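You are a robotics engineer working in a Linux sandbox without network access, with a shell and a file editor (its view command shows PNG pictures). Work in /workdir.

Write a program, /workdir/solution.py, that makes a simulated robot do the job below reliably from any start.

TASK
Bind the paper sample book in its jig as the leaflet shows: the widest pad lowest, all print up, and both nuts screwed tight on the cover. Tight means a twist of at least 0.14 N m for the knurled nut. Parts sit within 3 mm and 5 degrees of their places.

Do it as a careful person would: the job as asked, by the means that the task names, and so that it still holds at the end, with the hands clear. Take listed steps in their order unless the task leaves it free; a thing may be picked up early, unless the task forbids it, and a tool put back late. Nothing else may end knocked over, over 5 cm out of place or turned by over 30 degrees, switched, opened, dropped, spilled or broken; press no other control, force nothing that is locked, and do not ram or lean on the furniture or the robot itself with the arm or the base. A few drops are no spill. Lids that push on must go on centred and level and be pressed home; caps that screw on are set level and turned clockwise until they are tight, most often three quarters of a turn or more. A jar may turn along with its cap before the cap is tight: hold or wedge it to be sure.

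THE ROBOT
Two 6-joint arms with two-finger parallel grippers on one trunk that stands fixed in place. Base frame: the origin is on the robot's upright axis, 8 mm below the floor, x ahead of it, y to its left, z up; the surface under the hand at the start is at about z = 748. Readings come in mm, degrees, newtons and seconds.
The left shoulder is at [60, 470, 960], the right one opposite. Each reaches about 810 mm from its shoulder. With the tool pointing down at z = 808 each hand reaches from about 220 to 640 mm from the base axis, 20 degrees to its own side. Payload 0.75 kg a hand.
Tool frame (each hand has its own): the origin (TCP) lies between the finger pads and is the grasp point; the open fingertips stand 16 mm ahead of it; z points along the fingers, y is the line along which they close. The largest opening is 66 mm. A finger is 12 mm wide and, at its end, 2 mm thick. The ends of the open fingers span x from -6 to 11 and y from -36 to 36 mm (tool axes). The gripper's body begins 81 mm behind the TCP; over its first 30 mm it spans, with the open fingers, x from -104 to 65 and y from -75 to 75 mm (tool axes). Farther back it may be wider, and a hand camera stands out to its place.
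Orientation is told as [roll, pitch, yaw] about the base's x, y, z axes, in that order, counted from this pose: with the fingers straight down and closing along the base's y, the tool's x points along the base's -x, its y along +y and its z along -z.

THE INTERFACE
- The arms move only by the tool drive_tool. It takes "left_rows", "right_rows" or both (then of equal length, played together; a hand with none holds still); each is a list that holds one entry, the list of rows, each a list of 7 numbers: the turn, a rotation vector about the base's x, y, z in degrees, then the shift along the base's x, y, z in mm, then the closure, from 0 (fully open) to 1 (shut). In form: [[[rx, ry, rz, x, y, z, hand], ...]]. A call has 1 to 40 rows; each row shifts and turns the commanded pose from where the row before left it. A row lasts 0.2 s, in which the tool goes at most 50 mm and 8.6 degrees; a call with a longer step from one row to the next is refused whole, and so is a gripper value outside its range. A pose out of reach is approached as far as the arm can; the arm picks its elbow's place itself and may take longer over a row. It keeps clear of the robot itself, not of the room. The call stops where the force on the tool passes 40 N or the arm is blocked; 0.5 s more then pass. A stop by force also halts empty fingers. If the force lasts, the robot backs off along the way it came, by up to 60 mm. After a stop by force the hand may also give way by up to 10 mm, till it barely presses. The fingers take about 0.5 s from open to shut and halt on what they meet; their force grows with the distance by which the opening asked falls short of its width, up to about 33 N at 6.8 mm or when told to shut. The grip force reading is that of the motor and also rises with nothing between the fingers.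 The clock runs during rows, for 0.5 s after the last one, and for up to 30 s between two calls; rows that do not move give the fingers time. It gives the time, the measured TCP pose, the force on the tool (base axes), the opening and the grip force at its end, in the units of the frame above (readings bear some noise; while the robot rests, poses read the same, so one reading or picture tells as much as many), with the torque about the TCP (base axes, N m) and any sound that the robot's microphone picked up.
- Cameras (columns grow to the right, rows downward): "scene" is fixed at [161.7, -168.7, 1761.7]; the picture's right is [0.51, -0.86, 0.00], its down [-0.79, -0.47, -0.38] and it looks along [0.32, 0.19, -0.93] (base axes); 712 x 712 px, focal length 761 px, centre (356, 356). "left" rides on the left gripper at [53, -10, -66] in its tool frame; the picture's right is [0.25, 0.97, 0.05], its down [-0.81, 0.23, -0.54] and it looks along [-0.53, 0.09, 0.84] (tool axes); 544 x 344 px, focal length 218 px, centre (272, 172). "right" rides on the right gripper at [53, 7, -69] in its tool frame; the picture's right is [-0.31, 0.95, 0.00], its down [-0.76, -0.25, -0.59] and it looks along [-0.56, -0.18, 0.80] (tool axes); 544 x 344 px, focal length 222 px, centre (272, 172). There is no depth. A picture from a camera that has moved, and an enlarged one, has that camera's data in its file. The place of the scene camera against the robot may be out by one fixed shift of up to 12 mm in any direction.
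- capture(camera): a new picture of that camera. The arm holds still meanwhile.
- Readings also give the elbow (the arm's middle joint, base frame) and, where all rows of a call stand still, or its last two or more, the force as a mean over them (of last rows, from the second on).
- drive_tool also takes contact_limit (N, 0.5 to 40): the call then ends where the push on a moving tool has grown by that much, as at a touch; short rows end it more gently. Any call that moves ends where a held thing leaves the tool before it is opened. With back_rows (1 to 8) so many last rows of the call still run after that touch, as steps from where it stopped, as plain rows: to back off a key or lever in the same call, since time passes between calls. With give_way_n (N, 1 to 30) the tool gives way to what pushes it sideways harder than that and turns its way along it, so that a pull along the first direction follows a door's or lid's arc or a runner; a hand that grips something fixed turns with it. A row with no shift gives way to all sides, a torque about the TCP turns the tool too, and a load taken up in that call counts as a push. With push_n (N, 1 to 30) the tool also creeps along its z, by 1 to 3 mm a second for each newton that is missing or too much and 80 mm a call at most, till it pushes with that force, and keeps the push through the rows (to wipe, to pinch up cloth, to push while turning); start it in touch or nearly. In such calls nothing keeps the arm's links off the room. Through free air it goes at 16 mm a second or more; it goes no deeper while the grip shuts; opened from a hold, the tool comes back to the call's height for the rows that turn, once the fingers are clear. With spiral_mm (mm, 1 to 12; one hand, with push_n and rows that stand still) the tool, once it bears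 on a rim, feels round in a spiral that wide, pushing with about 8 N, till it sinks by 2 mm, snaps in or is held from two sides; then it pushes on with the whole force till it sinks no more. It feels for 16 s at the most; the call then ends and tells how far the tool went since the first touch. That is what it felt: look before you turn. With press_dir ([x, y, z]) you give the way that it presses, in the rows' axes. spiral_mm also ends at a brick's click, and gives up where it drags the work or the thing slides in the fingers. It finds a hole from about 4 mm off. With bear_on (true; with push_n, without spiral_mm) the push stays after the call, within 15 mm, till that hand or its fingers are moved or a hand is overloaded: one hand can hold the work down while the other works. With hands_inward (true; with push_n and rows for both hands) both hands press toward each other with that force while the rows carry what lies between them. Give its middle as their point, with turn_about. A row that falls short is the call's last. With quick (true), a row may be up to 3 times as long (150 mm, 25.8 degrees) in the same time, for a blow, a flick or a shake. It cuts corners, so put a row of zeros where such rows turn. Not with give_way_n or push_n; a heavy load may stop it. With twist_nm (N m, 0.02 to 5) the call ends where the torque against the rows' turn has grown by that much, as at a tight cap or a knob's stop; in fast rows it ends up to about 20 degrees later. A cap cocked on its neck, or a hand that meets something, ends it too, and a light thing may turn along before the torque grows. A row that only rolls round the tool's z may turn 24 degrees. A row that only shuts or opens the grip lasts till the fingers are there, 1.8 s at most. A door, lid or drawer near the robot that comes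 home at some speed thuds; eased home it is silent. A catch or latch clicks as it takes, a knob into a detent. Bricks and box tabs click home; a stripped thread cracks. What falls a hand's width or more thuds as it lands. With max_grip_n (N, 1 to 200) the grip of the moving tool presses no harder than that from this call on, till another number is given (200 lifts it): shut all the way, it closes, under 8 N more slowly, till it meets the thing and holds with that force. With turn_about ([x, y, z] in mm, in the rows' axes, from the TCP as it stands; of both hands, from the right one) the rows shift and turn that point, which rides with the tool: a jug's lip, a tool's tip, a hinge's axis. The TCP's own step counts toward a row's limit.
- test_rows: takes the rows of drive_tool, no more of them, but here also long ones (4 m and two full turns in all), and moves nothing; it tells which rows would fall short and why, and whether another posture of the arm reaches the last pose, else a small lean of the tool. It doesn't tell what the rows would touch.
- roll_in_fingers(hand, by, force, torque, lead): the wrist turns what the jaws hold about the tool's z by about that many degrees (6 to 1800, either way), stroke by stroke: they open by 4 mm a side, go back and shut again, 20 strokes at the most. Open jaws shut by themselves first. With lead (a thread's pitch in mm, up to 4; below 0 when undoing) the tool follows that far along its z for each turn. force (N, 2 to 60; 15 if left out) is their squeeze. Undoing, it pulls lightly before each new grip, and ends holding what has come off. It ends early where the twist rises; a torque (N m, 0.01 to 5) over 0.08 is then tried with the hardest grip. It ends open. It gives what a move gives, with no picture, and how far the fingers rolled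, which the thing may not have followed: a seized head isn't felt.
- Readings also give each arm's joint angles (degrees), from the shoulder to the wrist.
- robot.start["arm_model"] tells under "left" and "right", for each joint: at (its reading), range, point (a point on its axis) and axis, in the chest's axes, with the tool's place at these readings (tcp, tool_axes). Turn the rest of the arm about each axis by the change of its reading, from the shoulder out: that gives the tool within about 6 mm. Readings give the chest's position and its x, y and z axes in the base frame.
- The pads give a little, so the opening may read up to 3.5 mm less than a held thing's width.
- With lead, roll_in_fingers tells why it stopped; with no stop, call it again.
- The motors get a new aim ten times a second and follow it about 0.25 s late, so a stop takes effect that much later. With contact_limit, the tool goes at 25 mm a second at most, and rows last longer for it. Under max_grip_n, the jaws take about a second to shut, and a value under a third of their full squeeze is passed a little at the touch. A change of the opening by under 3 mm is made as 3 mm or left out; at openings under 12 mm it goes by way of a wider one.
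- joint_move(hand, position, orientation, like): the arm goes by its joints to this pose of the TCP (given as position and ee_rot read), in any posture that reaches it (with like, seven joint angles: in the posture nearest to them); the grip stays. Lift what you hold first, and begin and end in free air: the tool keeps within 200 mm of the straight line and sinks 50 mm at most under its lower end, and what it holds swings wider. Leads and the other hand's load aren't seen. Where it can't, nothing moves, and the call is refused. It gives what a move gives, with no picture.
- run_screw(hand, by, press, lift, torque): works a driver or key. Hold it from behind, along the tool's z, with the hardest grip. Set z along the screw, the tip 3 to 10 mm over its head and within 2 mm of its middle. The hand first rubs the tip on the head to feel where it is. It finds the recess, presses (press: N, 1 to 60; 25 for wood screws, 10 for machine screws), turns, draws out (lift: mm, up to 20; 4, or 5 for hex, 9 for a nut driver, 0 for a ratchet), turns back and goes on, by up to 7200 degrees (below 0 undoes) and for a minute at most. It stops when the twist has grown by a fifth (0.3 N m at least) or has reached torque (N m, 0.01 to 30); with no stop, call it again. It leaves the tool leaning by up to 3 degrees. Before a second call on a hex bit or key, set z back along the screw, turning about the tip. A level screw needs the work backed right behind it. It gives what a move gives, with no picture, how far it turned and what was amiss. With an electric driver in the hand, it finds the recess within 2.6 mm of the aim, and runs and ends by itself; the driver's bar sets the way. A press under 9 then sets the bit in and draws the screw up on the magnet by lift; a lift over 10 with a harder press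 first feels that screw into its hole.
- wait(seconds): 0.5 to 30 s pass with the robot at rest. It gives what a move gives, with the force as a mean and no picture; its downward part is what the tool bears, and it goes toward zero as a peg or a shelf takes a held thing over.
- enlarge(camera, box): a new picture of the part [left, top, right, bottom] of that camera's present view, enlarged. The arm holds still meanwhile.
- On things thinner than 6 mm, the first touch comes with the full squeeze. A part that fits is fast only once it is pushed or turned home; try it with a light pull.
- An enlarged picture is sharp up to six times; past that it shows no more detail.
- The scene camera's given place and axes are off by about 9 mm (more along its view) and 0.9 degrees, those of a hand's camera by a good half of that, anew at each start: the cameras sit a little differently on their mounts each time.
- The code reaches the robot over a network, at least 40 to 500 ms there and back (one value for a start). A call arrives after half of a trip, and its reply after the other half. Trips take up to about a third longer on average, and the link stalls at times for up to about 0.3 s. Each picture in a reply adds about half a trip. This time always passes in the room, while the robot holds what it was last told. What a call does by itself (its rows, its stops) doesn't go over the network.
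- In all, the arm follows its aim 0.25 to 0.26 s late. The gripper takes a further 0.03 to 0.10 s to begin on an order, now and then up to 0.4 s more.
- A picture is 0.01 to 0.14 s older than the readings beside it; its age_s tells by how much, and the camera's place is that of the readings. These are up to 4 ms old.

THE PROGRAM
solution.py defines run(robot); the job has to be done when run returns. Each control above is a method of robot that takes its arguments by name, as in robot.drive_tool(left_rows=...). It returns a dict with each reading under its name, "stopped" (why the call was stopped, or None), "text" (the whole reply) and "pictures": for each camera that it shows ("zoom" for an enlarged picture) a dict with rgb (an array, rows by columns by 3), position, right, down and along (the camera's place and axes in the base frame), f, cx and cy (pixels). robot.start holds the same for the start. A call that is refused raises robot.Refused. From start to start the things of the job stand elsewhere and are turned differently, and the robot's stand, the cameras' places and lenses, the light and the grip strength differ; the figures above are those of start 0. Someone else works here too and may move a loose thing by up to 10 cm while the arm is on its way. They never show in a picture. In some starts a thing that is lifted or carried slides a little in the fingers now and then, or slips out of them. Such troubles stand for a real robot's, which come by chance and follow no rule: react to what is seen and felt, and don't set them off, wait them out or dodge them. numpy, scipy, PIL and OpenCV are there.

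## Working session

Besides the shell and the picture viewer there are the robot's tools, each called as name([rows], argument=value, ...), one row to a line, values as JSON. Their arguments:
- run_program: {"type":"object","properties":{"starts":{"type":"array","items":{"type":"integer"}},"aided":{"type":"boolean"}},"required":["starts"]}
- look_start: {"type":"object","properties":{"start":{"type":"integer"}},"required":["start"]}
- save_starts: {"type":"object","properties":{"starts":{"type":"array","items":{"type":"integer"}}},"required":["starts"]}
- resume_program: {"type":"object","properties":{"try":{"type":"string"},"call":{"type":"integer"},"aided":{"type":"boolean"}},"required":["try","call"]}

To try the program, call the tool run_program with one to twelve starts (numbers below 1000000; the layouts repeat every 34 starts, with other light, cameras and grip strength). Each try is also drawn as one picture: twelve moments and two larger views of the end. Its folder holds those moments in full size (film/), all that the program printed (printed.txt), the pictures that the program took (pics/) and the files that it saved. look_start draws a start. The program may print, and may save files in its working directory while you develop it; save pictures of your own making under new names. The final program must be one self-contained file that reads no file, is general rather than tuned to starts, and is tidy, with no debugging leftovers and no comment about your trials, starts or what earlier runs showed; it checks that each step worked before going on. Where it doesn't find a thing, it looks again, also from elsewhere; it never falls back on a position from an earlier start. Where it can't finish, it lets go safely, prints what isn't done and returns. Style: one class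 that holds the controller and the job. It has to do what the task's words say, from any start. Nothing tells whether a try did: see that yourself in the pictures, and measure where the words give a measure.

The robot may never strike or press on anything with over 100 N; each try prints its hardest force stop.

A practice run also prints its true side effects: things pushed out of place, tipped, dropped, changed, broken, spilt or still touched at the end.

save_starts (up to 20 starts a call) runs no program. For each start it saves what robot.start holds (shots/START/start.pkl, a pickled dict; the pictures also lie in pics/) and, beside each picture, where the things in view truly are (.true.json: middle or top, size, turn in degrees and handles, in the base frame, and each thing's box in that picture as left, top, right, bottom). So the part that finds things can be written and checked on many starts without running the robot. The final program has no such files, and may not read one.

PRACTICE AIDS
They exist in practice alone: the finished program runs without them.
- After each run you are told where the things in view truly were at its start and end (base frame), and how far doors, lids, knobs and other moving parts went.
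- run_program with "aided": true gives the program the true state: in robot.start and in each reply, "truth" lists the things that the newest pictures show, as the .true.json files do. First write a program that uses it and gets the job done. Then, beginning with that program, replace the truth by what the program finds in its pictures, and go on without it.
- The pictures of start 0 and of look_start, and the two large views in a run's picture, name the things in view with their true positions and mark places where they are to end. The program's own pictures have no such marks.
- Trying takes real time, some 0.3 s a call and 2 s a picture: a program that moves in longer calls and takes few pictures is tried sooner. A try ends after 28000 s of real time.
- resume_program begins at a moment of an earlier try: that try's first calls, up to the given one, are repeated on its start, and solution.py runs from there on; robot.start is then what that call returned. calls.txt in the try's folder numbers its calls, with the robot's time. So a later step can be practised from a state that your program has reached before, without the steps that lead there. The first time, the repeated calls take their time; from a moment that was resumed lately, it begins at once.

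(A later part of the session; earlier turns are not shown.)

```bash
cd /workdir && cat src/a_head.py src/b_arm.py
```

```text
"""Binds the paper sample book: four pads and the cover go over the posts, two nuts hold them.

The arms' readings are off by degrees, so each arm is first calibrated against the jig with its own
camera. Things are found by colour and measured by fitting their edges. Poses are 4 x 4 matrices;
lengths are in mm and angles in degrees.
"""
from functools import partial
from itertools import product
from operator import itemgetter
from types import SimpleNamespace as Record

import cv2
import numpy as np
from numpy.linalg import inv, norm
from scipy import ndimage
from scipy.spatial import ConvexHull
from scipy.spatial.transform import Rotation

X, Y, Z = np.eye(3)
COST = itemgetter(0)  # Ranks choices that begin with their cost.

# The arm.
UPPER_ARM, ELBOW_OFFSET, FOREARM, HAND = 300.0, 60.0, 300.0, 199.7
JOINT_LOW = np.array([-103, -83, 18, -153, 12, -174])
JOINT_HIGH = np.array([103, 69.5, 168, 153, 125, 174])
JOINT_MARGIN = np.array([3, 1.5, 12, 3, 3, 3])
STEADY_ELBOW, SEAT_ELBOW = 40.0, 47.0  # With a straight elbow the tool's height wavers.
PARKED = np.array([-10.0, -25, 105, 0, 95, 0])
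FULL_OPENING = 66.0
FRICTION = 2.5  # The upward force that a freely sinking hand reads.
FINGERTIP = np.array([3.4, 0, 16])
# By how much a joint's reading passes its command when it has turned backward, and forward;
# the arm's weight adds as much as these loads at the tool would (N).
TRAIL = np.array([[0.11, 0.34, 0.66, 0.1, 0.15, 0.13], [-0.14, -0.33, 0.05, -0.1, -0.16, -0.13]])
WEIGHT = np.array([[0, 20, 0, 0.5, 0.6, 0], [0, 5, 0, 0.5, 0.6, 0]])
RELIEF = np.array([[1, 1.6, 1, 1, 1, 1], [1, 0.95, 1, 1, 1, 1]])  # Pressing down also eases the shoulder's friction.
START_TRAIL = np.array([0, 0.88, 0.32, 0, 0, 0])
TRAIL_DOUBT = np.array([0.14, 0.4, 0.5, 0.18, 0.3, 0.24])
STIFFNESS = np.array([750, 4600, 4000, 180, 650, 180])  # N mm for each degree.
# How far the commanded pose may be off after a stop, and how far it may creep from move to move.
COMMAND_DOUBT, COMMAND_CREEP = np.array([2, 2, 4, 0.4, 0.4, 0.3]), np.array([0.6, 0.6, 0.6, 0.02, 0.02, 0.05])
# The front upper edge of the robot's beam (x, z), and balls in the tool's frame that have to keep off it.
BEAM, BALLS, BALL_RADII = np.array([154, 834]), np.array([[-87, 0, -130], [0, 0, -71]]), np.array([60, 100])
# How far the joints' readings, the arm's base and the camera's mount may be off.
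CALIBRATION_DOUBT = np.array([[1, 1, 1, 2, 2, 2], [1, 1, 1, 0.1, 0.1, 0.1], [0.8, 0.8, 1, 0.3, 0.3, 0.2]])

# The things at full size; their common scale is measured. A thing's frame lies in the middle of its
# lower face, x along it and y toward the edge with the holes. The jig's lies in its upper face.
PLATE = (230.0, 100.0, 8.0)
BOARD = (160.0, 56.0, 4.0)
POST_X, POST_Y, POST_TOP, POST_RADIUS, CHAMFER, COVER_TOP = 55.0, 17.0, 56.0, 2.5, 1.0, 48.0
POSTS = {"left": -POST_X, "right": POST_X}
HOLE_INSET, HOLE_RADIUS, NUT_BORE, NUT_HUB, NUT_HEAD = 11.0, 3.25, 2.8, 6.5, 10.0
TEXT_INSET, TITLE_Y = 3.3, 4.0  # A pad's text runs along its front edge, the cover's title near its middle.
NUT_LEAN = 42  # The tilt of a nut that rests on the rims of its head and its hub.
SIZES = {"blue": (160.0, 56.0, 10.0), "green": (160.0, 50.0, 10.0), "yellow": (160.0, 44.0, 10.0),
         "pink": (160.0, 38.0, 10.0), "dark": (160.0, 32.0, 4.0), "brass": (22.0, 22.0, 14.0)}
NAMES = {"blue": "blue pad", "green": "green pad", "yellow": "yellow pad", "pink": "pink pad",
         "dark": "front cover", "brass": "nut"}
LEAFLET_LEAN = 30.0
# How far the work's table reaches to each side and before the jig, and how near the wall may be behind the jig.
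TABLE_SIDE, TABLE_FRONT, WALL = 520.0, 195.0, 338.0

# The work.
PITCH, YAW_STEP = 0.8, 5  # The thread's pitch, and the steps in which a nut's turn is planned.
NUT_SLACK = 2.0  # Short of a slide by more than this, a touch tells a held nut's height better than a picture does.
NUT_SEATED = 1.5  # A nut that is seen less high than this over its seat counts as down.
TOUCH = 4.0  # N; enough to tell that a thing has landed.
PRESS = 5.5  # N; it keeps the book down in the jig while a nut is turned.
# N m; the nuts need 0.14. A firm twist is counted from what the wrist reads while a nut runs freely.
SEATING_TWIST, FIRM_TWIST, FIRM_READINGS = 0.11, 0.15, 5
CARRY_HEIGHT = 45.0
DRAW = 45.0  # How far a thing is drawn in at a time.
REGRASP_COST = 2.0
HARDEST, HARDEST_RIGHTING = 8.0, 25.0  # A plan that costs more is not tried.
MEETING = np.array([400.0, 0, 210])  # Where, over the table, the hands pass a part to each other.
RELEASE_LEAN = 40.0  # How far a hand may lean when it lays a nut down.

# Redness, yellowness and lightness against the table's (logarithms), and how much each may differ.
TINTS = {"table": ((0, 0, -0.1), (0.07, 0.09, 0.22)),
         "blue": ((-0.08, -0.11, 0.32), (0.11, 0.18, 0.16)),
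         "green": ((-0.18, 0.36, 0.23), (0.11, 0.15, 0.30)),
         "yellow": ((0.19, 0.95, 0.36), (0.10, 0.28, 0.25)),
         "pink": ((0.45, 0.24, 0.39), (0.16, 0.15, 0.30)),
         "dark": ((0.13, 0.20, -0.62), (0.10, 0.12, 0.30)),
         "brass": ((0.33, 1.25, -0.35), (0.15, 0.42, 0.6)),
         "wood": ((0.37, 0.72, 0.02), (0.14, 0.25, 0.30)),
         "white": ((0.15, 0.25, 0.68), (0.12, 0.15, 0.28))}

# The map of the table: its first cell, its cells' size and their number.
MAP_ORIGIN, MAP_CELL, MAP_SHAPE = np.array([130.0, -620.0]), 2.0, (360, 620)
UNSEEN = 9.0  # The tint of a cell that no picture has shown.
# A place on the map that scores less than this for a thing is not worth a closer look.
FAINT = {kind: 0.35 if kind == "brass" else 0.12 for kind in SIZES}
SURVEY_OFFSETS = (0.0, 40.0)  # By how much the viewpoints are shifted when the table is searched again.


def pose(shift=(0, 0, 0), turn=(0, 0, 0)):
    """The pose with this origin and this rotation vector."""
    matrix = np.eye(4)
    matrix[:3, :3] = cv2.Rodrigues(np.radians(np.asarray(turn, float)))[0]
    matrix[:3, 3] = shift
    return matrix


def turned(axis, angle):
    return pose(turn=axis * angle)


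def from_vector(vector):
    """The pose for a shift followed by a rotation vector."""
    return pose(vector[:3], vector[3:])


def to_vector(matrix):
    return np.r_[matrix[:3, 3], Rotation.from_matrix(matrix[:3, :3]).as_rotvec(degrees=True)]


def apply(matrix, points):
    return np.asarray(points) @ matrix[:3, :3].T + matrix[:3, 3]


def unit(vectors):
    return vectors / np.maximum(norm(vectors, axis=-1, keepdims=True), 1e-9)


def grid(*axes):
    """All combinations of these coordinates."""
    return np.array(list(product(*axes)), float)


def edge(start, end, inward, count, side=(0, 0, 0)):
    """Samples of an edge, each four points: on it, along it, inside it, and at its side's foot."""
    points = np.linspace(start, end, count)
    along = 0.1 * unit(points[-1] - points[0])
    return np.stack([points, points + along, points + inward, points + side], 1)


# In the tool's frame: corners and faces around one shut finger, and points on the gripper's body and the wrist.
FINGER = np.vstack([grid((-2.5, 9.5), (-1, 3.5), (17,)), grid((-17, 18.5), (3, 21), (-25,)),
                    grid((-28, 29), (6, 34), (-58,)), grid((-28, 29), (6, 34), (-80,))])
FINGER_FACES = ConvexHull(FINGER).equations
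BODY = np.vstack([grid(np.linspace(-28, 28, 5), np.linspace(-68, 68, 9), (-58,)),
                  grid((-30, 0, 30), np.linspace(-75, 75, 11), (-81, -130)),
                  grid((40, 52, 65), np.linspace(-40, 40, 7), (-66, -100)),
                  grid(np.linspace(-104, -40, 6), np.linspace(-32, 32, 6), (-97,)),
                  *(grid((x,), np.linspace(-32, 32, 5), (z,)) for x, z in ((-115, -108), (-124, -123), (-124, -145))),
                  grid((-45, 45), (-45, 45), (-170, -230))])
# In the jig's frame: points on the upper edges of the finished stack.
BOOK_STEPS = np.array([(x, y, z) for x in range(-80, 81, 5)
                       for y, z in ((-28, 14), (-16, 34), (-4, 48), (12, 48), (28, 48))])


class BookBinder:
    """Controls both arms and does the job. The scale and the table's height are rough until the jig is measured."""

    def __init__(self, robot):
        self.robot = robot
        self.arms = [self.new_arm("left", -1), self.new_arm("right", 1)]
        self.scale = 0.96
        self.table = 742.0
        self.jig = self.leaflet = None
        self.sightings, self.missed, self.nuts = [], [], []
        self.cast = np.zeros(3)
        self.stack = BOARD[2]
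        self.map = np.full(MAP_SHAPE + (3,), UNSEEN, np.float32)
        self.cells = MAP_ORIGIN + MAP_CELL * np.moveaxis(np.indices(MAP_SHAPE), 0, -1)

    def new_arm(self, name, side):
        """All that is known of an arm: its readings, its command, its calibration and what it holds."""
        start = self.robot.start
        picture = start["pictures"][name]
        arm = Record(name=name, side=side, shoulder=np.array([60.0, -470 * side, 960]),
                     offsets=np.zeros(6), base=np.eye(4), mount_error=np.eye(4), finger_fit=np.eye(4),
                     mount=inv(self.read_pose(start, name)) @ self.picture_pose(picture),
                     closure=0.0, parked=False, held=None, table_tint=None)
        self.read(arm, start)
        arm.command, arm.doubt = arm.joints - START_TRAIL, np.diag(COMMAND_DOUBT ** 2)
        arm.wide = self.new_view(arm, picture)
        return arm

    # ---- The arms' geometry ----

    @staticmethod
    def read_pose(reply, name):
        tool = pose(reply[name + "_position"])
        tool[:3, :3] = Rotation.from_euler("xyz", reply[name + "_ee_rot"], degrees=True).as_matrix()
        return tool @ turned(Y, 180)

    def read(self, arm, reply):
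        """Notes the joint angles, the opening, the upward force and the torque about the tool's axis."""
        tool = self.read_pose(reply, arm.name)
        arm.joints, arm.opening = self.inverse(arm, tool), reply[arm.name + "_opening"]
        arm.force, arm.torque = reply[arm.name + "_force"][2], -tool[:3, 2] @ reply[arm.name + "_torque"]

    @staticmethod
    def forward(arm, joints):
        """The tool's pose as the robot reckons it from these joint angles."""
        waist, shoulder, elbow, forearm, wrist, roll = joints
        return (pose(arm.shoulder, Z * arm.side * waist) @ turned(Y, shoulder)
                @ pose((ELBOW_OFFSET, 0, UPPER_ARM), Y * (elbow - 90))
                @ pose(X * FOREARM, X * arm.side * forearm) @ turned(Y, wrist)
                @ turned(X, arm.side * roll) @ pose(X * HAND, Y * 90))

    @staticmethod
    def inverse(arm, tool):
        """Undoes forward; for a pose out of reach the elbow comes out straight."""
        wrist = tool[:3, 3] - HAND * tool[:3, 2] - arm.shoulder
        span, upper = norm(wrist), np.hypot(UPPER_ARM, ELBOW_OFFSET)
        crook = np.arctan2(ELBOW_OFFSET, UPPER_ARM)
        bend, lift = np.arccos(np.clip([(span ** 2 - upper ** 2 - FOREARM ** 2) / (2 * upper * FOREARM),
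                                        (span ** 2 + upper ** 2 - FOREARM ** 2) / (2 * upper * span)], -1, 1))
        waist, shoulder, elbow = np.degrees([np.arctan2(wrist[1], wrist[0]),
                                             np.arccos(wrist[2] / span) - lift - crook, bend + crook])
        rest = turned(Y, 90 - shoulder - elbow) @ turned(Z, -waist) @ tool
        return np.r_[arm.side * waist, shoulder, elbow,
                     np.degrees([arm.side * np.arctan2(rest[1, 2], -rest[2, 2]), np.arccos(rest[0, 2]),
                                 arm.side * np.arctan2(rest[0, 1], -rest[0, 0])])]

    def tool(self, arm, joints=None):
        """The tool's true pose at these readings, or now."""
        return arm.base @ self.forward(arm, (arm.joints if joints is None else joints) + arm.offsets)

    def solve(self, arm, tool):
        """The readings at which the tool truly has this pose."""
        return self.inverse(arm, inv(arm.base) @ tool) - arm.offsets

    def joint_path(self, arm, start, tools, least):
        """The readings along these poses, none under the least; where one is too far, the wrist leans inward."""
        path = [start]
        for tool in tools:
            axis = unit(np.cross(Z, arm.shoulder - tool[:3, 3]))
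            for lean in range(45):
                joints = self.solve(arm, pose(tool[:3, 3], axis * lean) @ pose(-tool[:3, 3]) @ tool)
                if joints[2] > least[2]:
                    break
            path.append(joints)
        return np.clip(np.unwrap(path, period=360, axis=0)[1:], least, JOINT_HIGH)

    def give(self, arm, joints):
        """By how much the joints' commands must lie ahead for the tool to press straight down with 1 N."""
        levers = [(self.tool(arm, joints + turn) - self.tool(arm, joints))[2, 3] for turn in np.eye(6)]
        return -np.degrees(levers) / STIFFNESS

    def trail(self, arm, joints, press=0.0):
        """By how much the readings pass the commands, for joints that turn backward and forward."""
        return TRAIL + (WEIGHT - press * RELIEF) * self.give(arm, joints)

    def strain(self, arm, tool):
        """A cost that grows toward the joints' limits and the robot's body and is infinite past them."""
        joints = self.solve(arm, tool)
        room = (np.minimum(joints - JOINT_LOW, JOINT_HIGH - joints) - JOINT_MARGIN) / [5, 5, 10, 20, 8, 5]
        if room.min() > 0 and tool[0, 3] < 400:
            balls = apply(self.forward(arm, joints), BALLS)[:, ::2]
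            room = np.r_[room, (norm(np.maximum(balls - BEAM, 0), axis=1) - BALL_RADII) / 8]
        return np.exp(-room).sum() if room.min() > 0 else np.inf

    # ---- Keeping clear ----

    def clearance(self, points):
        """How far the points keep above the book and the loose things, and from the leaflet and the wall."""
        level = np.where(np.abs(points[:, 1]) > TABLE_SIDE, 125.0, 22.0)
        if self.jig is not None:
            local = apply(inv(self.jig), points) / self.scale
            on_book = (np.abs(local[:, :2]) < (84, 32)).all(1)
            at_post = np.hypot(np.abs(local[:, 0]) - POST_X, local[:, 1] - POST_Y) < 14
            level[on_book] = (PLATE[2] + np.minimum(max(self.stack, 12), 70 + 1.6 * local[on_book, 1])) * self.scale
            level[at_post] = (PLATE[2] + POST_TOP + 6) * self.scale
        return (points[:, 2] - self.table - level).min(), self.back_gap(points).min()

    def back_gap(self, points):
        """How far the points keep from the leaflet and the wall; a cautious bound till the leaflet is found."""
        if self.leaflet is None:
            return 545 + 0.55 * (points[:, 2] - self.table) - points[:, 0]
        across, back, up = apply(inv(self.leaflet.pose), points).T
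        lean = np.radians(LEAFLET_LEAN)
        gap = np.max([np.abs(across) - self.leaflet.width / 2, up - self.leaflet.height,
                      up * np.sin(lean) - back * np.cos(lean)], 0)
        return np.minimum(gap, WALL - apply(inv(self.jig), points)[:, 1])

    def finger_gap(self, tool, opening):
        """How far the fingers keep from the book's steps, its posts and their nuts."""
        steps = BOOK_STEPS.clip(max=(np.inf, np.inf, self.stack))
        reach = 8 if self.stack == COVER_TOP else 2
        posts = grid((-POST_X, POST_X), (POST_Y,), (POST_TOP - 2,))[:, None] + reach * grid(*[(-1, 1)] * 3)
        points = apply(inv(tool) @ self.jig, np.vstack([steps, *posts]) * self.scale)
        points[:, 1] = np.abs(points[:, 1]) - opening / 2
        return (points @ FINGER_FACES[:, :3].T + FINGER_FACES[:, 3]).max(1).min()

    def route(self, arm, start, goal, height):
        """Joint angles from start to goal that keep the hand and its load over height and off the leaflet."""
        tips = grid((-1, 10), (-36, 36), (16,))
        if arm.held:
            tips = np.vstack([tips, apply(arm.held.pose, self.outline(arm.held.kind))])
        count = int(np.abs((goal - start) / [4, 4, 5, 6, 6, 7]).max()) + 3
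        tools = [self.tool(arm, joints) for joints in np.linspace(start, goal, count)]
        needs = np.zeros((count, 3))
        for need, tool in zip(needs, tools):
            body, ends = apply(tool, BODY), apply(tool, tips)
            need[2] = max(0, self.table + height - ends[:, 2].min(), 15 - self.clearance(body)[0],
                          12 - self.clearance(ends)[0])
            while need[0] < 250 and self.back_gap(np.vstack([body, ends]) + need * [-1, 0, 1]).min() < 15:
                need[0] += 5
        apart = np.abs(np.subtract.outer(np.arange(count), np.arange(count)))
        needs = (needs[None] - 12 * np.maximum(apart - 1, 0)[..., None]).max(1) * [-1, 0, 1]
        tools = [pose(need) @ tool for need, tool in zip(needs, tools)]
        return [*self.joint_path(arm, start, tools, JOINT_LOW + JOINT_MARGIN - 3), goal]

    # ---- Moving ----

    def drive(self, arm, commands, speed=220.0, **options):
        """Sends the arm through these joint commands; tells whether nothing stopped it."""
        rows, joints, ahead = [], arm.command, [np.maximum(command, JOINT_LOW - 2) for command in commands][::-1]
        while ahead:
            start, end = self.forward(arm, joints), self.forward(arm, ahead[-1])
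            turn, shift = to_vector(end @ inv(start))[3:], end[:3, 3] - start[:3, 3]
            count = np.ceil(max(norm(shift) / (0.2 * speed), norm(turn) / 8.4))
            if count > 1:
                ahead.append(joints + (ahead[-1] - joints) / count)
            else:
                joints = ahead.pop()
                rows.append((np.r_[turn, shift, arm.closure].tolist(), joints))
        rows += [([0.0] * 6 + [arm.closure], joints)] * 2
        for first in range(0, len(rows), 40):
            batch, steps = zip(*rows[first:first + 40])
            reply = self.robot.drive_tool(**{arm.name + "_rows": [list(batch)]}, **options)
            self.read(arm, reply)
            arm.command = steps[-1]
            if reply["stopped"] or "out of reach" in reply["text"]:
                print(f"A move of the {arm.name} arm fell short: {reply['stopped'] or 'out of reach'}.")
                arm.command, arm.doubt = arm.joints - self.trail(arm, arm.joints)[1], np.diag(COMMAND_DOUBT ** 2)
                return False
        return True

    def follow(self, arm, path, press=0.0, **options):
        """Leads the readings along a path, commanding each joint ahead by as much as it trails or gives."""
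        path, expected = np.array(path), arm.joints
        most, least = np.swapaxes([self.trail(arm, joints, press) for joints in path], 0, 1)
        forward = 0.5 + 0.5 * np.clip(np.diff([arm.joints, *path], axis=0) / 0.15, -1, 1)
        if press:
            forward[:, 1] = np.minimum(2 * forward[:, 1], 1)
        trail = most + forward * (least - most)
        if press:
            return self.drive(arm, path - trail, **options)
        for low, high in zip(path - trail + least, path - trail + most):
            expected = np.clip(expected, low, high)
        taut = arm.joints - 0.7 * trail[0] - 0.15 * (most + least)[0]
        free = self.drive(arm, [taut, *(path - trail)], **options)
        if free:
            self.anchor(arm, arm.joints - expected)
        return free

    def anchor(self, arm, surprise):
        """The commanded pose cannot be read; a Kalman filter infers it from where a free arm comes to rest."""
        start = self.forward(arm, arm.command)

        def change(error):
            return self.inverse(arm, pose(error[:3]) @ start @ pose(turn=error[3:])) - self.inverse(arm, start)

        slope = np.transpose([change(0.01 * step) / 0.01 for step in np.eye(6)])
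        doubt = arm.doubt + np.diag(COMMAND_CREEP ** 2)
        gain = doubt @ slope.T @ inv(slope @ doubt @ slope.T + np.diag(TRAIL_DOUBT ** 2))
        arm.command, arm.doubt = arm.command + change(gain @ surprise), doubt - gain @ slope @ doubt

    def line(self, arm, goal, speed=100.0, **options):
        """Moves the tool straight to a pose."""
        start = self.tool(arm)
        change = to_vector(inv(start) @ goal)
        count = int(max(norm(change[:3]) / 20, norm(change[3:]) / 6)) + 1
        tools = [start @ from_vector(change * (k + 1) / count) for k in range(count)]
        return self.follow(arm, self.joint_path(arm, arm.joints, tools, JOINT_LOW), speed=speed, **options)

    def nudge(self, arm, goal, shift):
        """Shifts the tool a little, and most of the way back to the vertical through a pose."""
        level = pose(Z * (self.tool(arm) - goal)[2, 3]) @ goal
        here, ahead = self.solve(arm, level), self.solve(arm, pose(shift) @ level)
        command = arm.command + ahead - here + 0.65 * (here - arm.joints)
        if ahead[1] > here[1]:
            command[1] = max(command[1], min(ahead[1], arm.joints[1] + 0.3) - 0.75)
        return self.drive(arm, [command])

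    def lower(self, arm, goal, step=3.0, press=5.0):
        """Goes on down to a pose in steps that undo the drift; gives the height that is left.

        It ends early where the tool presses with about that force, falls far behind its command or strays.
        A soft arm that presses down also pushes outward, so a stalled tool is braced against that.
        """
        height, behind, brace, braced = (self.tool(arm) - goal)[2, 3], 0.0, 0.0, 0.0
        while height > 0.5 and behind < 3 * press and (behind < 2 or arm.force < FRICTION + press):
            down = min(step / 2 if brace else step, height + 1)
            sway = (self.tool(arm, arm.joints + self.give(arm, arm.joints)) - self.tool(arm))[:2, 3]
            free = self.nudge(arm, goal, np.r_[(brace - braced) * sway, -down])
            height, before = (self.tool(arm) - goal)[2, 3], height
            if not free or norm((self.tool(arm) - goal)[:2, 3]) > 9:
                break
            behind = max(0.0, behind + 0.8 * down + height - before)
            stalled = before - height < down / 2 and arm.force > FRICTION + 1
            brace, braced = stalled * (arm.force - FRICTION + 1), brace
        return height

    def travel(self, arm, goal, height=90.0):
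        """Moves the tool through free air to a pose, once the other arm is out of the way."""
        for other in self.arms:
            if other is not arm:
                self.park(other)
        arm.parked = False
        return self.cross(arm, self.solve(arm, goal), height)

    def cross(self, arm, joints, height):
        """Moves the arm to these joint angles, over that height."""
        return self.follow(arm, self.route(arm, arm.joints, joints, height))

    def park(self, arm):
        if not arm.parked:
            arm.parked = self.cross(arm, PARKED, 160.0) or self.cross(arm, PARKED, 160.0)

    def relax(self, arm):
        """Takes back the part of the command that only presses."""
        most, least = self.trail(arm, arm.joints)
        self.drive(arm, [arm.joints - 0.75 * np.clip(arm.joints - arm.command, least, most) - (least + most) / 8])

    def spread(self, arm, opening):
        arm.closure = float(np.clip(1 - opening / FULL_OPENING, 0, 1))
        self.drive(arm, [])
```

```bash
cd /workdir && cat src/c_see.py src/g_bind.py src/h_job.py | cut -c1-130 | head -420
```

```text
    # ---- Pictures ----

    @staticmethod
    def picture_pose(picture):
        axes = np.transpose([picture["right"], picture["down"], picture["along"]])
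        return pose(picture["position"], Rotation.from_matrix(axes).as_rotvec(degrees=True))

    def new_view(self, arm, picture):
        view = Record(arm=arm, rgb=np.asarray(picture["rgb"], np.float32), focal=picture["f"],
                      centre=np.array([picture["cx"], picture["cy"]]) - 0.5,
                      joints=self.inverse(arm, self.picture_pose(picture) @ inv(arm.mount)))
        return self.unmasked(view)

    @staticmethod
    def unmasked(view):
        """Marks all of a view but its border as fit for measuring."""
        view.free = np.zeros(view.rgb.shape[:2], np.uint8)
        view.free[3:-3, 3:-3] = 1
        return view

    def camera(self, view):
        """The true pose of the camera that took this view."""
        return self.tool(view.arm, view.joints) @ view.arm.mount @ view.arm.mount_error

    def look(self, arm, points=None, margin=12):
        """Takes a picture, enlarged on the points if any are given, and masks the fingers in it."""
        mount = arm.mount @ arm.mount_error
        if points is None:
            picture = self.robot.capture(camera=arm.name)["pictures"][arm.name]
        else:
            spots = self.pixels(arm.wide, apply(inv(self.tool(arm) @ mount), points))
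            size = np.array(arm.wide.free.shape[::-1])
            low = np.clip(spots.min(0) - margin, 0, size - 50)
            high = np.clip(spots.max(0) + margin, low + 50, size)
            box = [int(value) for value in (*low, *high)]
            picture = self.robot.enlarge(camera=arm.name, box=box)["pictures"]["zoom"]
        view = self.new_view(arm, picture)
        arm.joints = view.joints
        for side in (-1, 1):
            self.blank(view, view.free, apply(inv(mount), (FINGER + Y * arm.opening / 2) * [1, side, 1]))
        return view

    def blank(self, view, mask, corners):
        """Clears the mask where the convex body with these corners (camera's frame) shows."""
        steps = np.linspace(0, 1, 12)[:, None, None, None]
        points = (corners[None] * steps + corners[:, None] * (1 - steps)).reshape(-1, 3)
        spots = self.pixels(view, points[points[:, 2] > 4])
        if len(spots) > 2:
            cv2.fillConvexPoly(mask, cv2.convexHull(np.clip(spots, -2e4, 2e4).astype(np.int32)), 0)

    def viewpoints(self, arm, points, distance):
        """Costs and poses of the tool from which its camera sees the points past the open fingers."""
        target = points.mean(0)
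        aims = [turned(Y, angle) @ pose(-arm.mount[:3, 3] * [1, share, 1])
                for angle in (18, 26, 34) for share in (0.3, -0.8)]
        lenses = inv(aims @ arm.mount @ arm.mount_error)
        found = []
        for lean, heading, yaw in product((0, 15, 30), range(0, 360, 45), range(0, 360, 30)):
            if heading and not lean:
                continue
            sight = pose(target, apply(turned(Z, heading), Y * lean)) @ pose(Z * distance, Z * yaw) @ turned(Y, 180)
            spots = self.pixels(arm.wide, np.array([apply(lens, points) for lens in lenses @ inv(sight)]))
            hidden = 1 - np.minimum(self.sample(arm.window, spots) / 15, 1).mean(1)
            tool = sight @ aims[hidden.argmin()]
            cost = self.strain(arm, tool) + 6 * hidden.min()
            if cost < 1.3 and min(self.clearance(apply(tool, BODY))) > 35:
                found.append((cost + (lean / 30) ** 2, tool))
        return found

    def onlooker(self, point):
        """The arm that is handiest for a look at a point; its next move opens its fingers."""
        arm = min(self.arms, key=lambda arm: norm(point - arm.shoulder) + 60 * arm.parked)
        arm.closure = 0.0
        return arm

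    def visit(self, arm, points, distance, unlike=()):
        """Brings the camera over the points, by a short way and from another side than these views, if it can."""
        target = points.mean(0)
        sides = [unit(self.camera(view)[:3, 3] - target) for view in unlike]

        def cost(choice):
            side = unit((choice[1] @ arm.mount)[:3, 3] - target)
            return (choice[0] + norm(self.solve(arm, choice[1]) - arm.joints) / 100
                    + sum(8 * max(0, 0.45 - norm(side - other)) for other in sides))

        choices = self.viewpoints(arm, points, distance)
        return bool(choices) and self.travel(arm, min(choices, key=cost)[1])

    # ---- The map of the table ----

    @staticmethod
    def tint(rgb):
        """Redness, yellowness and lightness."""
        return np.log(rgb + 6) @ np.array([[1, 0.5, 1 / 3], [-1, 0.5, 1 / 3], [0, -1, 1 / 3]], np.float32)

    def likeness(self, tints, kind):
        """How much these tints look like a thing's, from 0 to 1."""
        middle, spread = TINTS[kind]
        unlike = (tints - middle - self.cast * (kind != "table")) / spread
        return (1 / (1 + (np.square(unlike).sum(-1) / 2.5) ** 3)).astype(np.float32)

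    def chart(self, view, slant=1.25):
        """Lays a picture flat on the map, leaving out what the leaflet and the book hide."""
        camera = self.camera(view)
        free = view.free.copy()
        if self.leaflet:
            half, height = self.leaflet.width / 2 + 4, self.leaflet.height
            profile = ((-2, 0), (height * np.tan(np.radians(LEAFLET_LEAN)) - 10, height), (0.75 * height, 0))
            corners = [(x, y, z) for x in (-half, half) for y, z in profile]
            self.blank(view, free, apply(inv(camera) @ self.leaflet.pose, corners))
        if self.stack == COVER_TOP:
            corners = grid((-82, 82), (-30, 30), (0, POST_TOP + 12)) * self.scale
            self.blank(view, free, apply(inv(camera) @ self.jig, corners))
        ground = np.dstack([self.cells, np.full(MAP_SHAPE, self.table + 9)])
        spots = self.pixels(view, apply(inv(camera), ground))
        rays = ground - camera[:3, 3]
        seen = ((self.sample(free, spots, cv2.INTER_NEAREST) > 0) & (rays @ camera[:3, 2] > 20)
                & (norm(rays[..., :2], axis=2) < -slant * rays[..., 2]))
        tints = self.tint(self.sample(cv2.GaussianBlur(view.rgb, (0, 0), 0.6), spots))
        bare = tints[seen & (np.abs(self.cells - (450, 0)) < (170, 450)).all(2)]
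        table = view.arm.table_tint
        if table is None:
            table = view.arm.table_tint = np.median(bare[bare[:, 1] <= np.percentile(bare[:, 1], 60)], 0)
        bare = bare[(np.abs(bare - table) < (0.07, 0.07, 0.6)).all(1)]
        if len(bare) > 500:
            table = np.median(bare, 0)
        tints -= table
        for _ in range(2):
            weight = (seen * self.likeness(tints, "table"))[..., None]
            shade = cv2.blur(cv2.blur(np.dstack([tints * weight, weight]), (75, 75)), (75, 75))
            tints -= shade[..., :3] / (shade[..., 3:] + 0.05)
        self.map[seen] = tints[seen]
        return seen

    def work_area(self, margin):
        """The cells of the map where a loose thing may lie, this far from the table's front edge."""
        area = np.abs(self.cells[..., 1]) <= TABLE_SIDE
        if self.leaflet:
            depth = (self.cells - self.jig[:2, 3]) @ self.jig[:2, 1]
            area &= (margin - TABLE_FRONT < depth) & (depth < WALL - 35)
        return area

    def spot(self, kind, near=None, reach=0.0, count=1):
        """The scores and poses of the places on the map that look most like a thing."""
        likeness = self.likeness(self.map, kind)
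        if kind == "brass":
            glare = self.likeness(self.map, "white")
            likeness = (np.maximum(likeness, glare) + 1 - self.likeness(self.map, "table")) / 2
        half = np.array(SIZES.get(kind, PLATE)[:2]) * self.scale / 2
        span = int((norm(half) + 10) / MAP_CELL)
        around = MAP_CELL * np.moveaxis(np.mgrid[-span:span + 1, -span:span + 1], 0, -1)
        yaws = {"wood": range(-108, -71, 3), "brass": (0,)}.get(kind, range(0, 180, 5))
        scores = []
        for yaw in yaws:
            local = np.abs(around @ turned(Z, yaw)[:2, :2])
            outside = norm(local, axis=2) - half[0] if kind == "brass" else (local - half).max(2)
            inside, rim = outside < -1, (outside > 3) & (outside < 10)
            if kind == "wood":
                inside, rim = inside & (outside > -20), rim | (local < (65, 20)).all(2)
            scores.append(cv2.filter2D(likeness, -1, inside / inside.sum() - rim / rim.sum()))
        score, best = np.max(scores, 0), np.argmax(scores, 0)
        score[~self.work_area(half[1] - 4)] = -1
        if near is not None:
            score[norm(self.cells - near[:2], axis=2) > reach] = -1
        found = []
        for _ in range(count):
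            cell = np.unravel_index(score.argmax(), MAP_SHAPE)
            found.append((score[cell], pose((*self.cells[cell], self.table), Z * yaws[best[cell]])))
            score[norm(self.cells - self.cells[cell], axis=2) < half[0] + 8] = -1
        return found

    def survey(self, offset=0.0):
        """Maps the table with both hands' cameras, and looks for the leaflet if that is not known yet."""
        views = []
        for arm in sorted(self.arms, key=lambda arm: arm.parked):
            for x, y, pitch, closure in ((430, 130, 0, 1), (250, 130, 12, 1), (250, 330, 12, 1),
                                         (500, 370, 0, 1), (570, 380, 0, 0)):
                arm.closure = closure
                self.travel(arm, pose((x - offset, -arm.side * (y + offset), self.table + 280), Y * (180 + pitch)))
                views.append(self.look(arm))
        views.sort(key=lambda view: self.camera(view)[0, 3])
        if self.leaflet is None:
            self.find_leaflet(views)
        self.map[:] = UNSEEN
        for slant, view in product((1.4, 0.8), views):
            self.chart(view, slant)
        if self.leaflet:
            self.fill_gaps()

    def fill_gaps(self):
        """Looks into the patches of the table that the fingers or the leaflet have hidden, the largest first."""
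        ground = np.dstack([self.cells, np.full(MAP_SHAPE, self.table)])
        on_plate = (np.abs(apply(inv(self.jig), ground)) < np.divide(PLATE, 2))[..., :2].all(2)
        wanted = self.work_area(0) & ~on_plate & (self.back_gap(ground.reshape(-1, 3)) > 8).reshape(MAP_SHAPE)
        for _ in range(8):
            radius = MAP_CELL * ndimage.distance_transform_edt(wanted & (self.map[..., 0] == UNSEEN))
            if radius.max() < 5:
                break
            middle = ground[np.unravel_index(radius.argmax(), MAP_SHAPE)]
            arm = self.onlooker(middle)
            if self.visit(arm, middle + grid((-40, 0, 40), (-40, 0, 40), (0,)), 250):
                self.chart(self.look(arm))
            wanted &= norm(ground - middle, axis=2) > 40

    def find_leaflet(self, views):
        """The leaflet stands where a long, straight, white border begins behind the jig."""
        behind = (np.abs(self.cells - self.jig[:2, 3] - (190, 0)) < (100, 370)).all(2)
        white, tints = np.zeros(MAP_SHAPE, bool), []
        for view in views:
            paper = self.chart(view) & behind & (self.likeness(self.map, "white") > 0.4)
            white |= ndimage.binary_opening(paper, np.ones((2, 4)))
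            tints.append(self.map[paper])
        white = ndimage.binary_closing(white, np.ones((9, 1)))
        border = self.cells[np.nonzero((white > np.roll(white, 1, 0)).T)[::-1]]
        best = np.zeros(len(border), bool)
        for yaw in np.radians(np.arange(-15, 15, 0.5)):
            depth = border @ (np.cos(yaw), np.sin(yaw))
            level = np.abs(np.subtract.outer(depth, depth)) < 4
            best = max([best, *level], key=np.count_nonzero)
        border = max(np.split(border[best], np.flatnonzero(np.diff(border[best, 1]) > 170) + 1), key=len)
        if len(border) * MAP_CELL < 200:
            return
        line = np.polyfit(border[:, 1], border[:, 0], 1)
        ends = np.array([(np.polyval(line, y), y, self.table) for y in border[[2, -3], 1]])
        width = max(norm(ends[1] - ends[0]) + 4, 395)
        self.leaflet = Record(pose=pose(ends.mean(0), Z * (-90 - np.degrees(np.arctan(line[0])))),
                              width=width, height=0.65 * width)
        self.cast = (np.median(np.vstack(tints), 0) - TINTS["white"][0]) * (1, 1, 0)

    # ---- Binding ----

    def seat(self, kind, post=0.0):
        """Where a part belongs on the stack, or a nut on its post."""
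        return self.jig @ pose(np.array([post, POST_Y, self.stack]) * self.scale - self.holes(kind).mean(0))

    def lookout(self, arm, start, tips):
        """A pose close to this one from which the camera sees the posts' tips past the fingers and their load."""
        view, lens = self.look(arm), inv(arm.mount @ arm.mount_error)
        self.blank(view, view.free, apply(lens @ arm.held.pose, self.outline(arm.held.kind)))
        window = cv2.distanceTransform(view.free, cv2.DIST_L2, 3)

        def cost(tool):
            seen = np.minimum(self.sample(window, self.pixels(view, apply(lens @ inv(tool), tips))) / 15, 1)
            cramped = min(self.clearance(apply(tool, BODY))) < 12
            return norm(tool - start) / 100 + self.strain(arm, tool) / 2 - 2 * np.mean(seen ** 2) + 9 * cramped

        sideways = range(-60, 61, 12)
        return min((pose(shift) @ start for shift in grid(sideways, sideways, (24, 45, 70))), key=cost)

    def spot_post(self, view, tip):
        """How far beside this place a view shows a post's chamfered tip, or None if it does not."""
        camera, radius = self.camera(view), POST_RADIUS * self.scale
        eye, neck = camera[:3, 3] - tip, -Z * CHAMFER * self.scale
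        ring, across = self.circle_edges(neck, radius, 0.25, 24), unit(np.cross(Z, eye))
        top = self.circle_edges(0 * Z, radius + neck[2], 0.25, 24)
        sides = [edge(radius * out + neck, radius * out - 7 * Z, -0.25 * out, 6) for out in (-across, across)]
        edges = np.vstack([top, ring[ring[:, 0, :2] @ eye[:2] < 0], *sides])
        shifts = grid(*[np.arange(-3.5, 3.55, 0.1)] * 2, (0,))
        inner, outer = (self.sample(view.rgb, self.pixels(view, apply(inv(camera), tip + shifts[:, None] + points)))
                        for points in (edges[:, 2], 2 * edges[:, 0] - edges[:, 2]))
        score = np.log(4 + norm(inner - outer, axis=2)).mean(1)
        best = shifts[score.argmax()]
        rival = score[norm(shifts - best, axis=1) > 0.7].max()
        return best[:2] if score.max() > max(np.median(score) + 0.95, rival + 0.2) else None

    def sight_posts(self, arm, seat):
        """Corrects a seat by where the hand that holds the thing for it sees the posts."""
        above = seat @ pose(Z * (POST_TOP - self.stack) * self.scale)
        tips = apply(above, self.holes(arm.held.kind))
        self.travel(arm, self.lookout(arm, above @ inv(arm.held.pose), tips), CARRY_HEIGHT)
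        slopes, shifts = [np.diag([0.05, 0.05, 0.3, 0.3])], [np.zeros(4)]
        for tip in tips:
            view = self.look(arm, tip[None], 28)
            shift, ray = self.spot_post(view, tip), tip - self.camera(view)[:3, 3]
            if shift is not None:
                slopes.append(np.c_[np.eye(3, 2), -ray / ray[2], np.radians(np.cross(Z, tip - seat[:3, 3]))][:2])
                shifts.append(shift)
        *shift, yaw = np.linalg.lstsq(np.vstack(slopes), np.concatenate(shifts), rcond=None)[0]
        return pose(shift) @ seat @ turned(Z, yaw)

    def view_book(self, arm, points):
        """Looks at these points of the book from two sides."""
        arm.closure, views = 0.0, []
        for _ in range(2):
            self.visit(arm, apply(self.jig @ pose(15 * Z), self.outline("wood")), 215, unlike=views)
            self.sight_jig(self.look(arm, apply(self.jig, self.outline("wood"))), self.jig, (3, 1.5, 1), 0.6)
            views.append(self.look(arm, points, 8))
        return [(view, self.camera(view)) for view in views]

    def grip_serves(self, arm, seat, slack=0.0):
        """Whether the hand still holds its thing, which may have slid, so that it can bring it to a seat."""
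        if not self.holds(arm):
            return False
        self.measure_held(arm, slack)
        return self.strain(arm, seat @ inv(arm.held.pose)) < np.inf

    def touch_cover(self, arm, seat):
        """Corrects the height of a nut's seat by touching the cover with the held nut; None if it cannot."""
        beside = pose(-24 * self.jig[:3, 0] * np.sign((inv(self.jig) @ seat)[0, 3])) @ seat
        self.travel(arm, pose(30 * Z) @ beside @ inv(arm.held.pose), CARRY_HEIGHT)
        if not self.grip_serves(arm, beside):
            return None
        self.line(arm, pose(14 * Z) @ beside @ inv(arm.held.pose))
        self.lower(arm, pose(-6 * Z) @ beside @ inv(arm.held.pose), press=TOUCH)
        seat = pose(Z * self.hole_height(arm, seat)) @ seat if self.grip_serves(arm, seat) else None
        self.line(arm, pose(28 * Z) @ self.tool(arm))
        return seat

    def hole_offsets(self, arm, seat):
        """How far the held thing's holes are from their places in a seat."""
        holes = self.holes(arm.held.kind)
        return apply(inv(seat) @ self.tool(arm) @ arm.held.pose, holes) - holes

    def hole_height(self, arm, seat):
        return self.hole_offsets(arm, seat)[:, 2].max()

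    def threaded(self, arm, seat):
        """Whether the posts are in the held thing's holes."""
        depth = (POST_TOP - self.stack) * self.scale - self.hole_height(arm, seat)
        return (self.holds(arm) and depth > (1.0 if arm.held.kind == "brass" else 3.5)
                and norm(self.hole_offsets(arm, seat)[:, :2], axis=1).max() < 6)

    @staticmethod
    def scatter(tries):
        """Aims that spiral outward from try to try."""
        return pose(apply(turned(Z, 137.5 * tries), X * 0.3 * np.sqrt(tries)))

    def thread(self, arm, seat):
        """Puts the held thing over the posts, and a part down onto the stack; tells whether that worked."""
        held, tips = arm.held, (POST_TOP - self.stack) * self.scale
        nut = held.kind == "brass"
        for tries in range(12):
            if tries % 3 == 0:
                aim = self.touch_cover(arm, seat) if nut else seat
                if aim is None:
                    return False
                aim = self.sight_posts(arm, aim)
            self.line(arm, pose(Z * (tips + 24)) @ aim @ inv(held.pose))
            if not self.grip_serves(arm, aim, NUT_SLACK * nut):
                return False
            goal = pose(Z * tips) @ aim @ self.scatter(tries) @ inv(held.pose)
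            self.line(arm, pose(15 * Z) @ goal)
            self.lower(arm, pose(4 * Z) @ goal)
            for _ in range(4):
                if norm((self.tool(arm) - goal)[:2, 3]) > 0.9:
                    self.nudge(arm, goal, 0 * Z)
            self.lower(arm, pose(-6 * Z) @ goal, press=TOUCH)
            self.measure_held(arm, NUT_SLACK * nut)
            if not nut:
                self.slide_down(arm, aim)
            elif not self.threaded(arm, aim):  # Turning backward helps a nut on, and keeps the thread from catching it.
                self.follow(arm, [self.solve(arm, self.tool(arm) @ held.pose @ turned(Z, 8) @ inv(held.pose))], 1.0)
            if self.threaded(arm, aim):
                return True
            if nut:
                self.line(arm, self.tool(arm) @ held.pose @ pose(4 * Z, 16 * Z) @ inv(held.pose))
            self.line(arm, pose(22 * Z) @ self.tool(arm))
        return False

    def slide_down(self, arm, seat):
        """Takes the held part down the posts, level and easing it past where it sticks, till it or a finger lands."""
        misses, blocked, enough = 0, False, 1.8 if arm.held.kind == "dark" else 3.5
        for _ in range(30):
            left = min(self.hole_height(arm, seat), apply(inv(seat) @ self.tool(arm), FINGER)[:, 2].min() + 2)
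            cramped = self.strain(arm, seat @ inv(arm.held.pose)) == np.inf
            if left < min(enough + misses / 5, 3.5) or cramped or not self.threaded(arm, seat):
                return
            misses += blocked
            goal = seat @ self.scatter(misses) @ inv(arm.held.pose)
            height = (self.tool(arm) - goal)[2, 3]
            if blocked:
                self.line(arm, pose(Z * (height + 5)) @ goal)
            blocked = self.lower(arm, pose(Z * max(height - 7, -1)) @ goal) > 0.5 or height < 0
            self.measure_held(arm)

    def put_on(self, kind, post=0.0):
        """Puts a thing over the posts; gives its pose as seen afterwards."""
        place = None
        for _ in range(7):
            arm, seat = self.fetch(kind, self.seat(kind, post), place)
            if self.thread(arm, seat) or not self.holds(arm):
                self.let_go(arm)
                found, place = self.check_seat(arm, kind, post), None
                if found is not None:
                    return found
            else:
                self.missed.append(seat @ inv(arm.held.pose))
                place = self.set_aside(arm)
        raise RuntimeError(f"the {NAMES[kind]} does not go onto the posts")

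    def check_seat(self, arm, kind, post=0.0):
        """The pose of a thing that lies or hangs on the posts, or None if it is not there."""
        seat, holes, tips = self.seat(kind, post), self.holes(kind), (POST_TOP - self.stack) * self.scale
        guesses = [seat @ pose(Z * rise) for rise in np.arange(3 * (kind == "brass"), tips - 4, 6)]
        views = self.view_book(arm, np.vstack([apply(guess, self.outline(kind)) for guess in guesses]))
        found = max((self.fit(self.model(kind), guess, self.freedom(kind) * (2, 2, 4, 3, 3, 2), views, (5, 3, 2, 1))
                     for guess in guesses), key=lambda found: found.hits)
        offsets = apply(inv(seat) @ found.pose, holes) - holes - Z * tips / 2
        on_posts = (np.abs(offsets) < (3.5, 3.5, tips / 2 + 2)).all() and found.pose[2, 2] > 0.97
        return found.pose if on_posts and found.share > 0.5 else None

    def add(self, kind):
        """Puts a pad or the cover on the stack, gripping it anew as long as it hangs on the posts."""
        found = None
        for _ in range(8):
            found = self.put_on(kind) if found is None else found
            seat = self.seat(kind)
            if apply(inv(seat) @ found, self.holes(kind))[:, 2].max() < (2 if kind == "dark" else 3.2):
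                self.stack += SIZES[kind][2]
                return
            take = min(self.options(kind, found, True), key=lambda option: option.cost)
            if self.grip(kind, take):
                self.slide_down(take.arm, seat)
                self.let_go(take.arm)
            found = self.check_seat(take.arm, kind)
        raise RuntimeError(f"the {NAMES[kind]} does not go down the posts")

    # ---- Screwing ----

    def longest_stroke(self, seat):
```

```bash
cd /workdir && sed -n '185,400p' src/g_bind.py; cat src/h_job.py
```

```text
                self.let_go(take.arm)
            found = self.check_seat(take.arm, kind)
        raise RuntimeError(f"the {NAMES[kind]} does not go down the posts")

    # ---- Screwing ----

    def longest_stroke(self, seat):
        """The arm that can turn a nut farthest in one grip, and its grasps in the nut's seat, clockwise."""
        choices = []
        for arm, lean in product(self.arms, range(0, 41, 5)):
            grasp = self.grasp("brass", 0, -lean, 0)
            hold = np.array([turned(Z, -yaw) @ grasp for yaw in range(0, 720, YAW_STEP)])
            easy = [self.strain(arm, tool) < 1 and self.solve(arm, tool)[2] > STEADY_ELBOW
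                    and min(self.clearance(apply(tool, BODY))) > 15 for tool in seat @ pose(10 * Z) @ hold]
            choices += [(2.5 * lean - len(hold[run]) * YAW_STEP, arm, hold[run])
                        for run in ndimage.find_objects(ndimage.label(easy)[0]) if len(hold[run]) >= 10]
        if not choices:
            raise RuntimeError("a post cannot be reached")
        return min(choices, key=COST)[1:]

    def straddle(self, arm, nut, grasp):
        """Sets the open fingers on both sides of a nut on its post; gives its pose as seen, or None."""
        arm.closure = 1 - (SIZES["brass"][1] * self.scale + 14) / FULL_OPENING
        for _ in range(4):
            self.travel(arm, pose(24 * Z) @ nut @ grasp)
            seen = self.glance(arm, "brass", nut, (3, 3, 0.2, 0.05, 0.05, 1), (5, 3, 1.5, 1))
            if seen is not None:
                tool = seen @ grasp
                self.line(arm, pose(13 * Z) @ tool)
                if -4 < self.lower(arm, pose(0.5 * Z) @ tool, 3.5) < 1 and norm((self.tool(arm) - tool)[:2, 3]) < 2.2:
                    return seen
        return None

    def turn_nut(self, arm, nut, hold, step, limit=np.inf, clamp=False):
        """Grips a nut and turns it through these grasps, so many at a time; gives the twists.

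        It ends early where the twist passes the limit or the fingers slide off their place.
        With clamp, the fingertips bear on the cover and press the stack together meanwhile.
        """
        nut = self.straddle(arm, nut, hold[0])
        if nut is None:
            return []
        closure, twists, shift = arm.closure, [], np.zeros(3)
        if clamp:
            self.spread(arm, SIZES["brass"][1] * self.scale + 5)
            self.lower(arm, pose(-12 * Z) @ nut @ hold[0], press=TOUCH)
        self.spread(arm, 0)
        held = inv(self.tool(arm)) @ nut
        held[1, 3] = 0
        tools = nut @ hold[1:] @ inv(held @ hold[0])
        for part in np.split(tools, range(step, len(tools), step)) if self.holds(arm, "brass") else ():
            free = self.follow(arm, [self.solve(arm, pose(shift) @ tool) for tool in part], PRESS)
            twists.append(-arm.torque / part[-1][2, 2])
            drift = (self.tool(arm) - part[-1]) @ held[:, 3]
            shift[:2] -= drift[:2] / 2
            if not (free and twists[-1] < limit and norm(drift[:2]) < 3.5 and -4 < drift[2] < 2
                    and self.holds(arm, "brass")):
                break
        arm.closure = closure
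        self.follow(arm, [arm.joints], PRESS / 4)
        return twists

    def tighten(self, nut, readings):
        """Runs a nut down in long strokes and tries it in short ones, till so many readings show it to be tight.

        Gives the nut's place and the hardest twist that it has borne there.
        """
        twists, firm = [], []
        for _ in range(14):
            place = self.seat("brass", nut.post)
            place[:3, 3], height = nut.pose[:3, 3], nut.pose[2, 3] - place[2, 3]
            if len(firm) >= readings and height < NUT_SEATED:
                return place, max(firm)
            for _ in range(5):
                if max(twists, default=0) > SEATING_TWIST:
                    twists = self.turn_nut(nut.arm, place, nut.short, 1)
                    if height < NUT_SEATED:
                        firm += [twist for twist in np.subtract(twists, np.median(nut.idle)) if twist > FIRM_TWIST]
                else:
                    step = 5 if height > 1.3 else 3
                    twists = self.turn_nut(nut.arm, place, nut.long, step, SEATING_TWIST)
                    nut.idle += twists
                    down = np.clip(height, 0, PITCH * min(len(twists) * step, len(nut.long)) * YAW_STEP / 360)
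                    place, height = pose(-Z * down) @ place, height - down
                if not twists or len(firm) >= readings:
                    break
            self.line(nut.arm, pose(40 * Z) @ self.tool(nut.arm))
            nut.pose = self.check_seat(nut.arm, "brass", nut.post)
            if nut.pose is None:
                raise RuntimeError(f"the {nut.side} nut is no longer in its place")
        raise RuntimeError(f"the {nut.side} nut does not get tight")

    def fasten(self, side):
        """Sets a nut on a post and screws it down, at last against the clamped stack."""
        post = POSTS[side]
        nut = Record(side=side, post=post, pose=self.put_on("brass", post), idle=[])
        nut.arm, nut.long = self.longest_stroke(self.seat("brass", post))
        nut.short = nut.long[min(len(nut.long) // 2 - 1, len(nut.long) - 10):][:10]
        place, _ = self.tighten(nut, 2)
        for _ in range(3):
            self.turn_nut(nut.arm, place, nut.short, 1, clamp=True)
        self.line(nut.arm, pose(45 * Z) @ self.tool(nut.arm))
        self.nuts.append(nut)

    def try_nuts(self):
        """Tightening one nut may ease the other, so both are tried at the end."""
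        for nut in reversed(self.nuts):
            _, twist = self.tighten(nut, FIRM_READINGS)
            print(f"The {nut.side} nut sits on the cover and bears {twist:.2f} N m.")

    # ---- The job ----

    def prepare(self):
        """Calibrates both arms against the jig, maps the table and makes room behind the jig."""
        for arm in self.arms:
            self.calibrate(arm)
        for offset in SURVEY_OFFSETS:
            if self.leaflet is None:
                self.survey(offset)
        if self.leaflet is None:
            raise RuntimeError("the leaflet was not found")
        self.clear_nuts()

    def withdraw(self):
        """Lays down what a hand still holds and takes both hands out of the way."""
        for arm in sorted(self.arms, key=lambda arm: arm.parked):
            if arm.held:
                self.set_aside(arm)
        for arm in self.arms:
            self.park(arm)

    def bind(self):
        """Takes the leaflet's steps in order and reports those that are left undone."""
        steps = [("finding the jig and the leaflet", self.prepare)]
        steps += [(f"adding the {NAMES[kind]}", partial(self.add, kind)) for kind in SIZES if kind != "brass"]
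        steps += [(f"fastening the {side} nut", partial(self.fasten, side)) for side in POSTS]
        steps += [("trying both nuts", self.try_nuts)]
        try:
            while steps:
                steps[0][1]()
                del steps[0]
            print("The book is bound and both nuts are tight.")
        except (RuntimeError, ValueError, self.robot.Refused) as trouble:
            print(f"Stopped: {trouble}. Not done: {', '.join(name for name, _ in steps)}.")
        try:
            self.withdraw()
        except (RuntimeError, ValueError, self.robot.Refused) as trouble:
            print(f"The hands are not clear: {trouble}.")


def run(robot):
    BookBinder(robot).bind()
```

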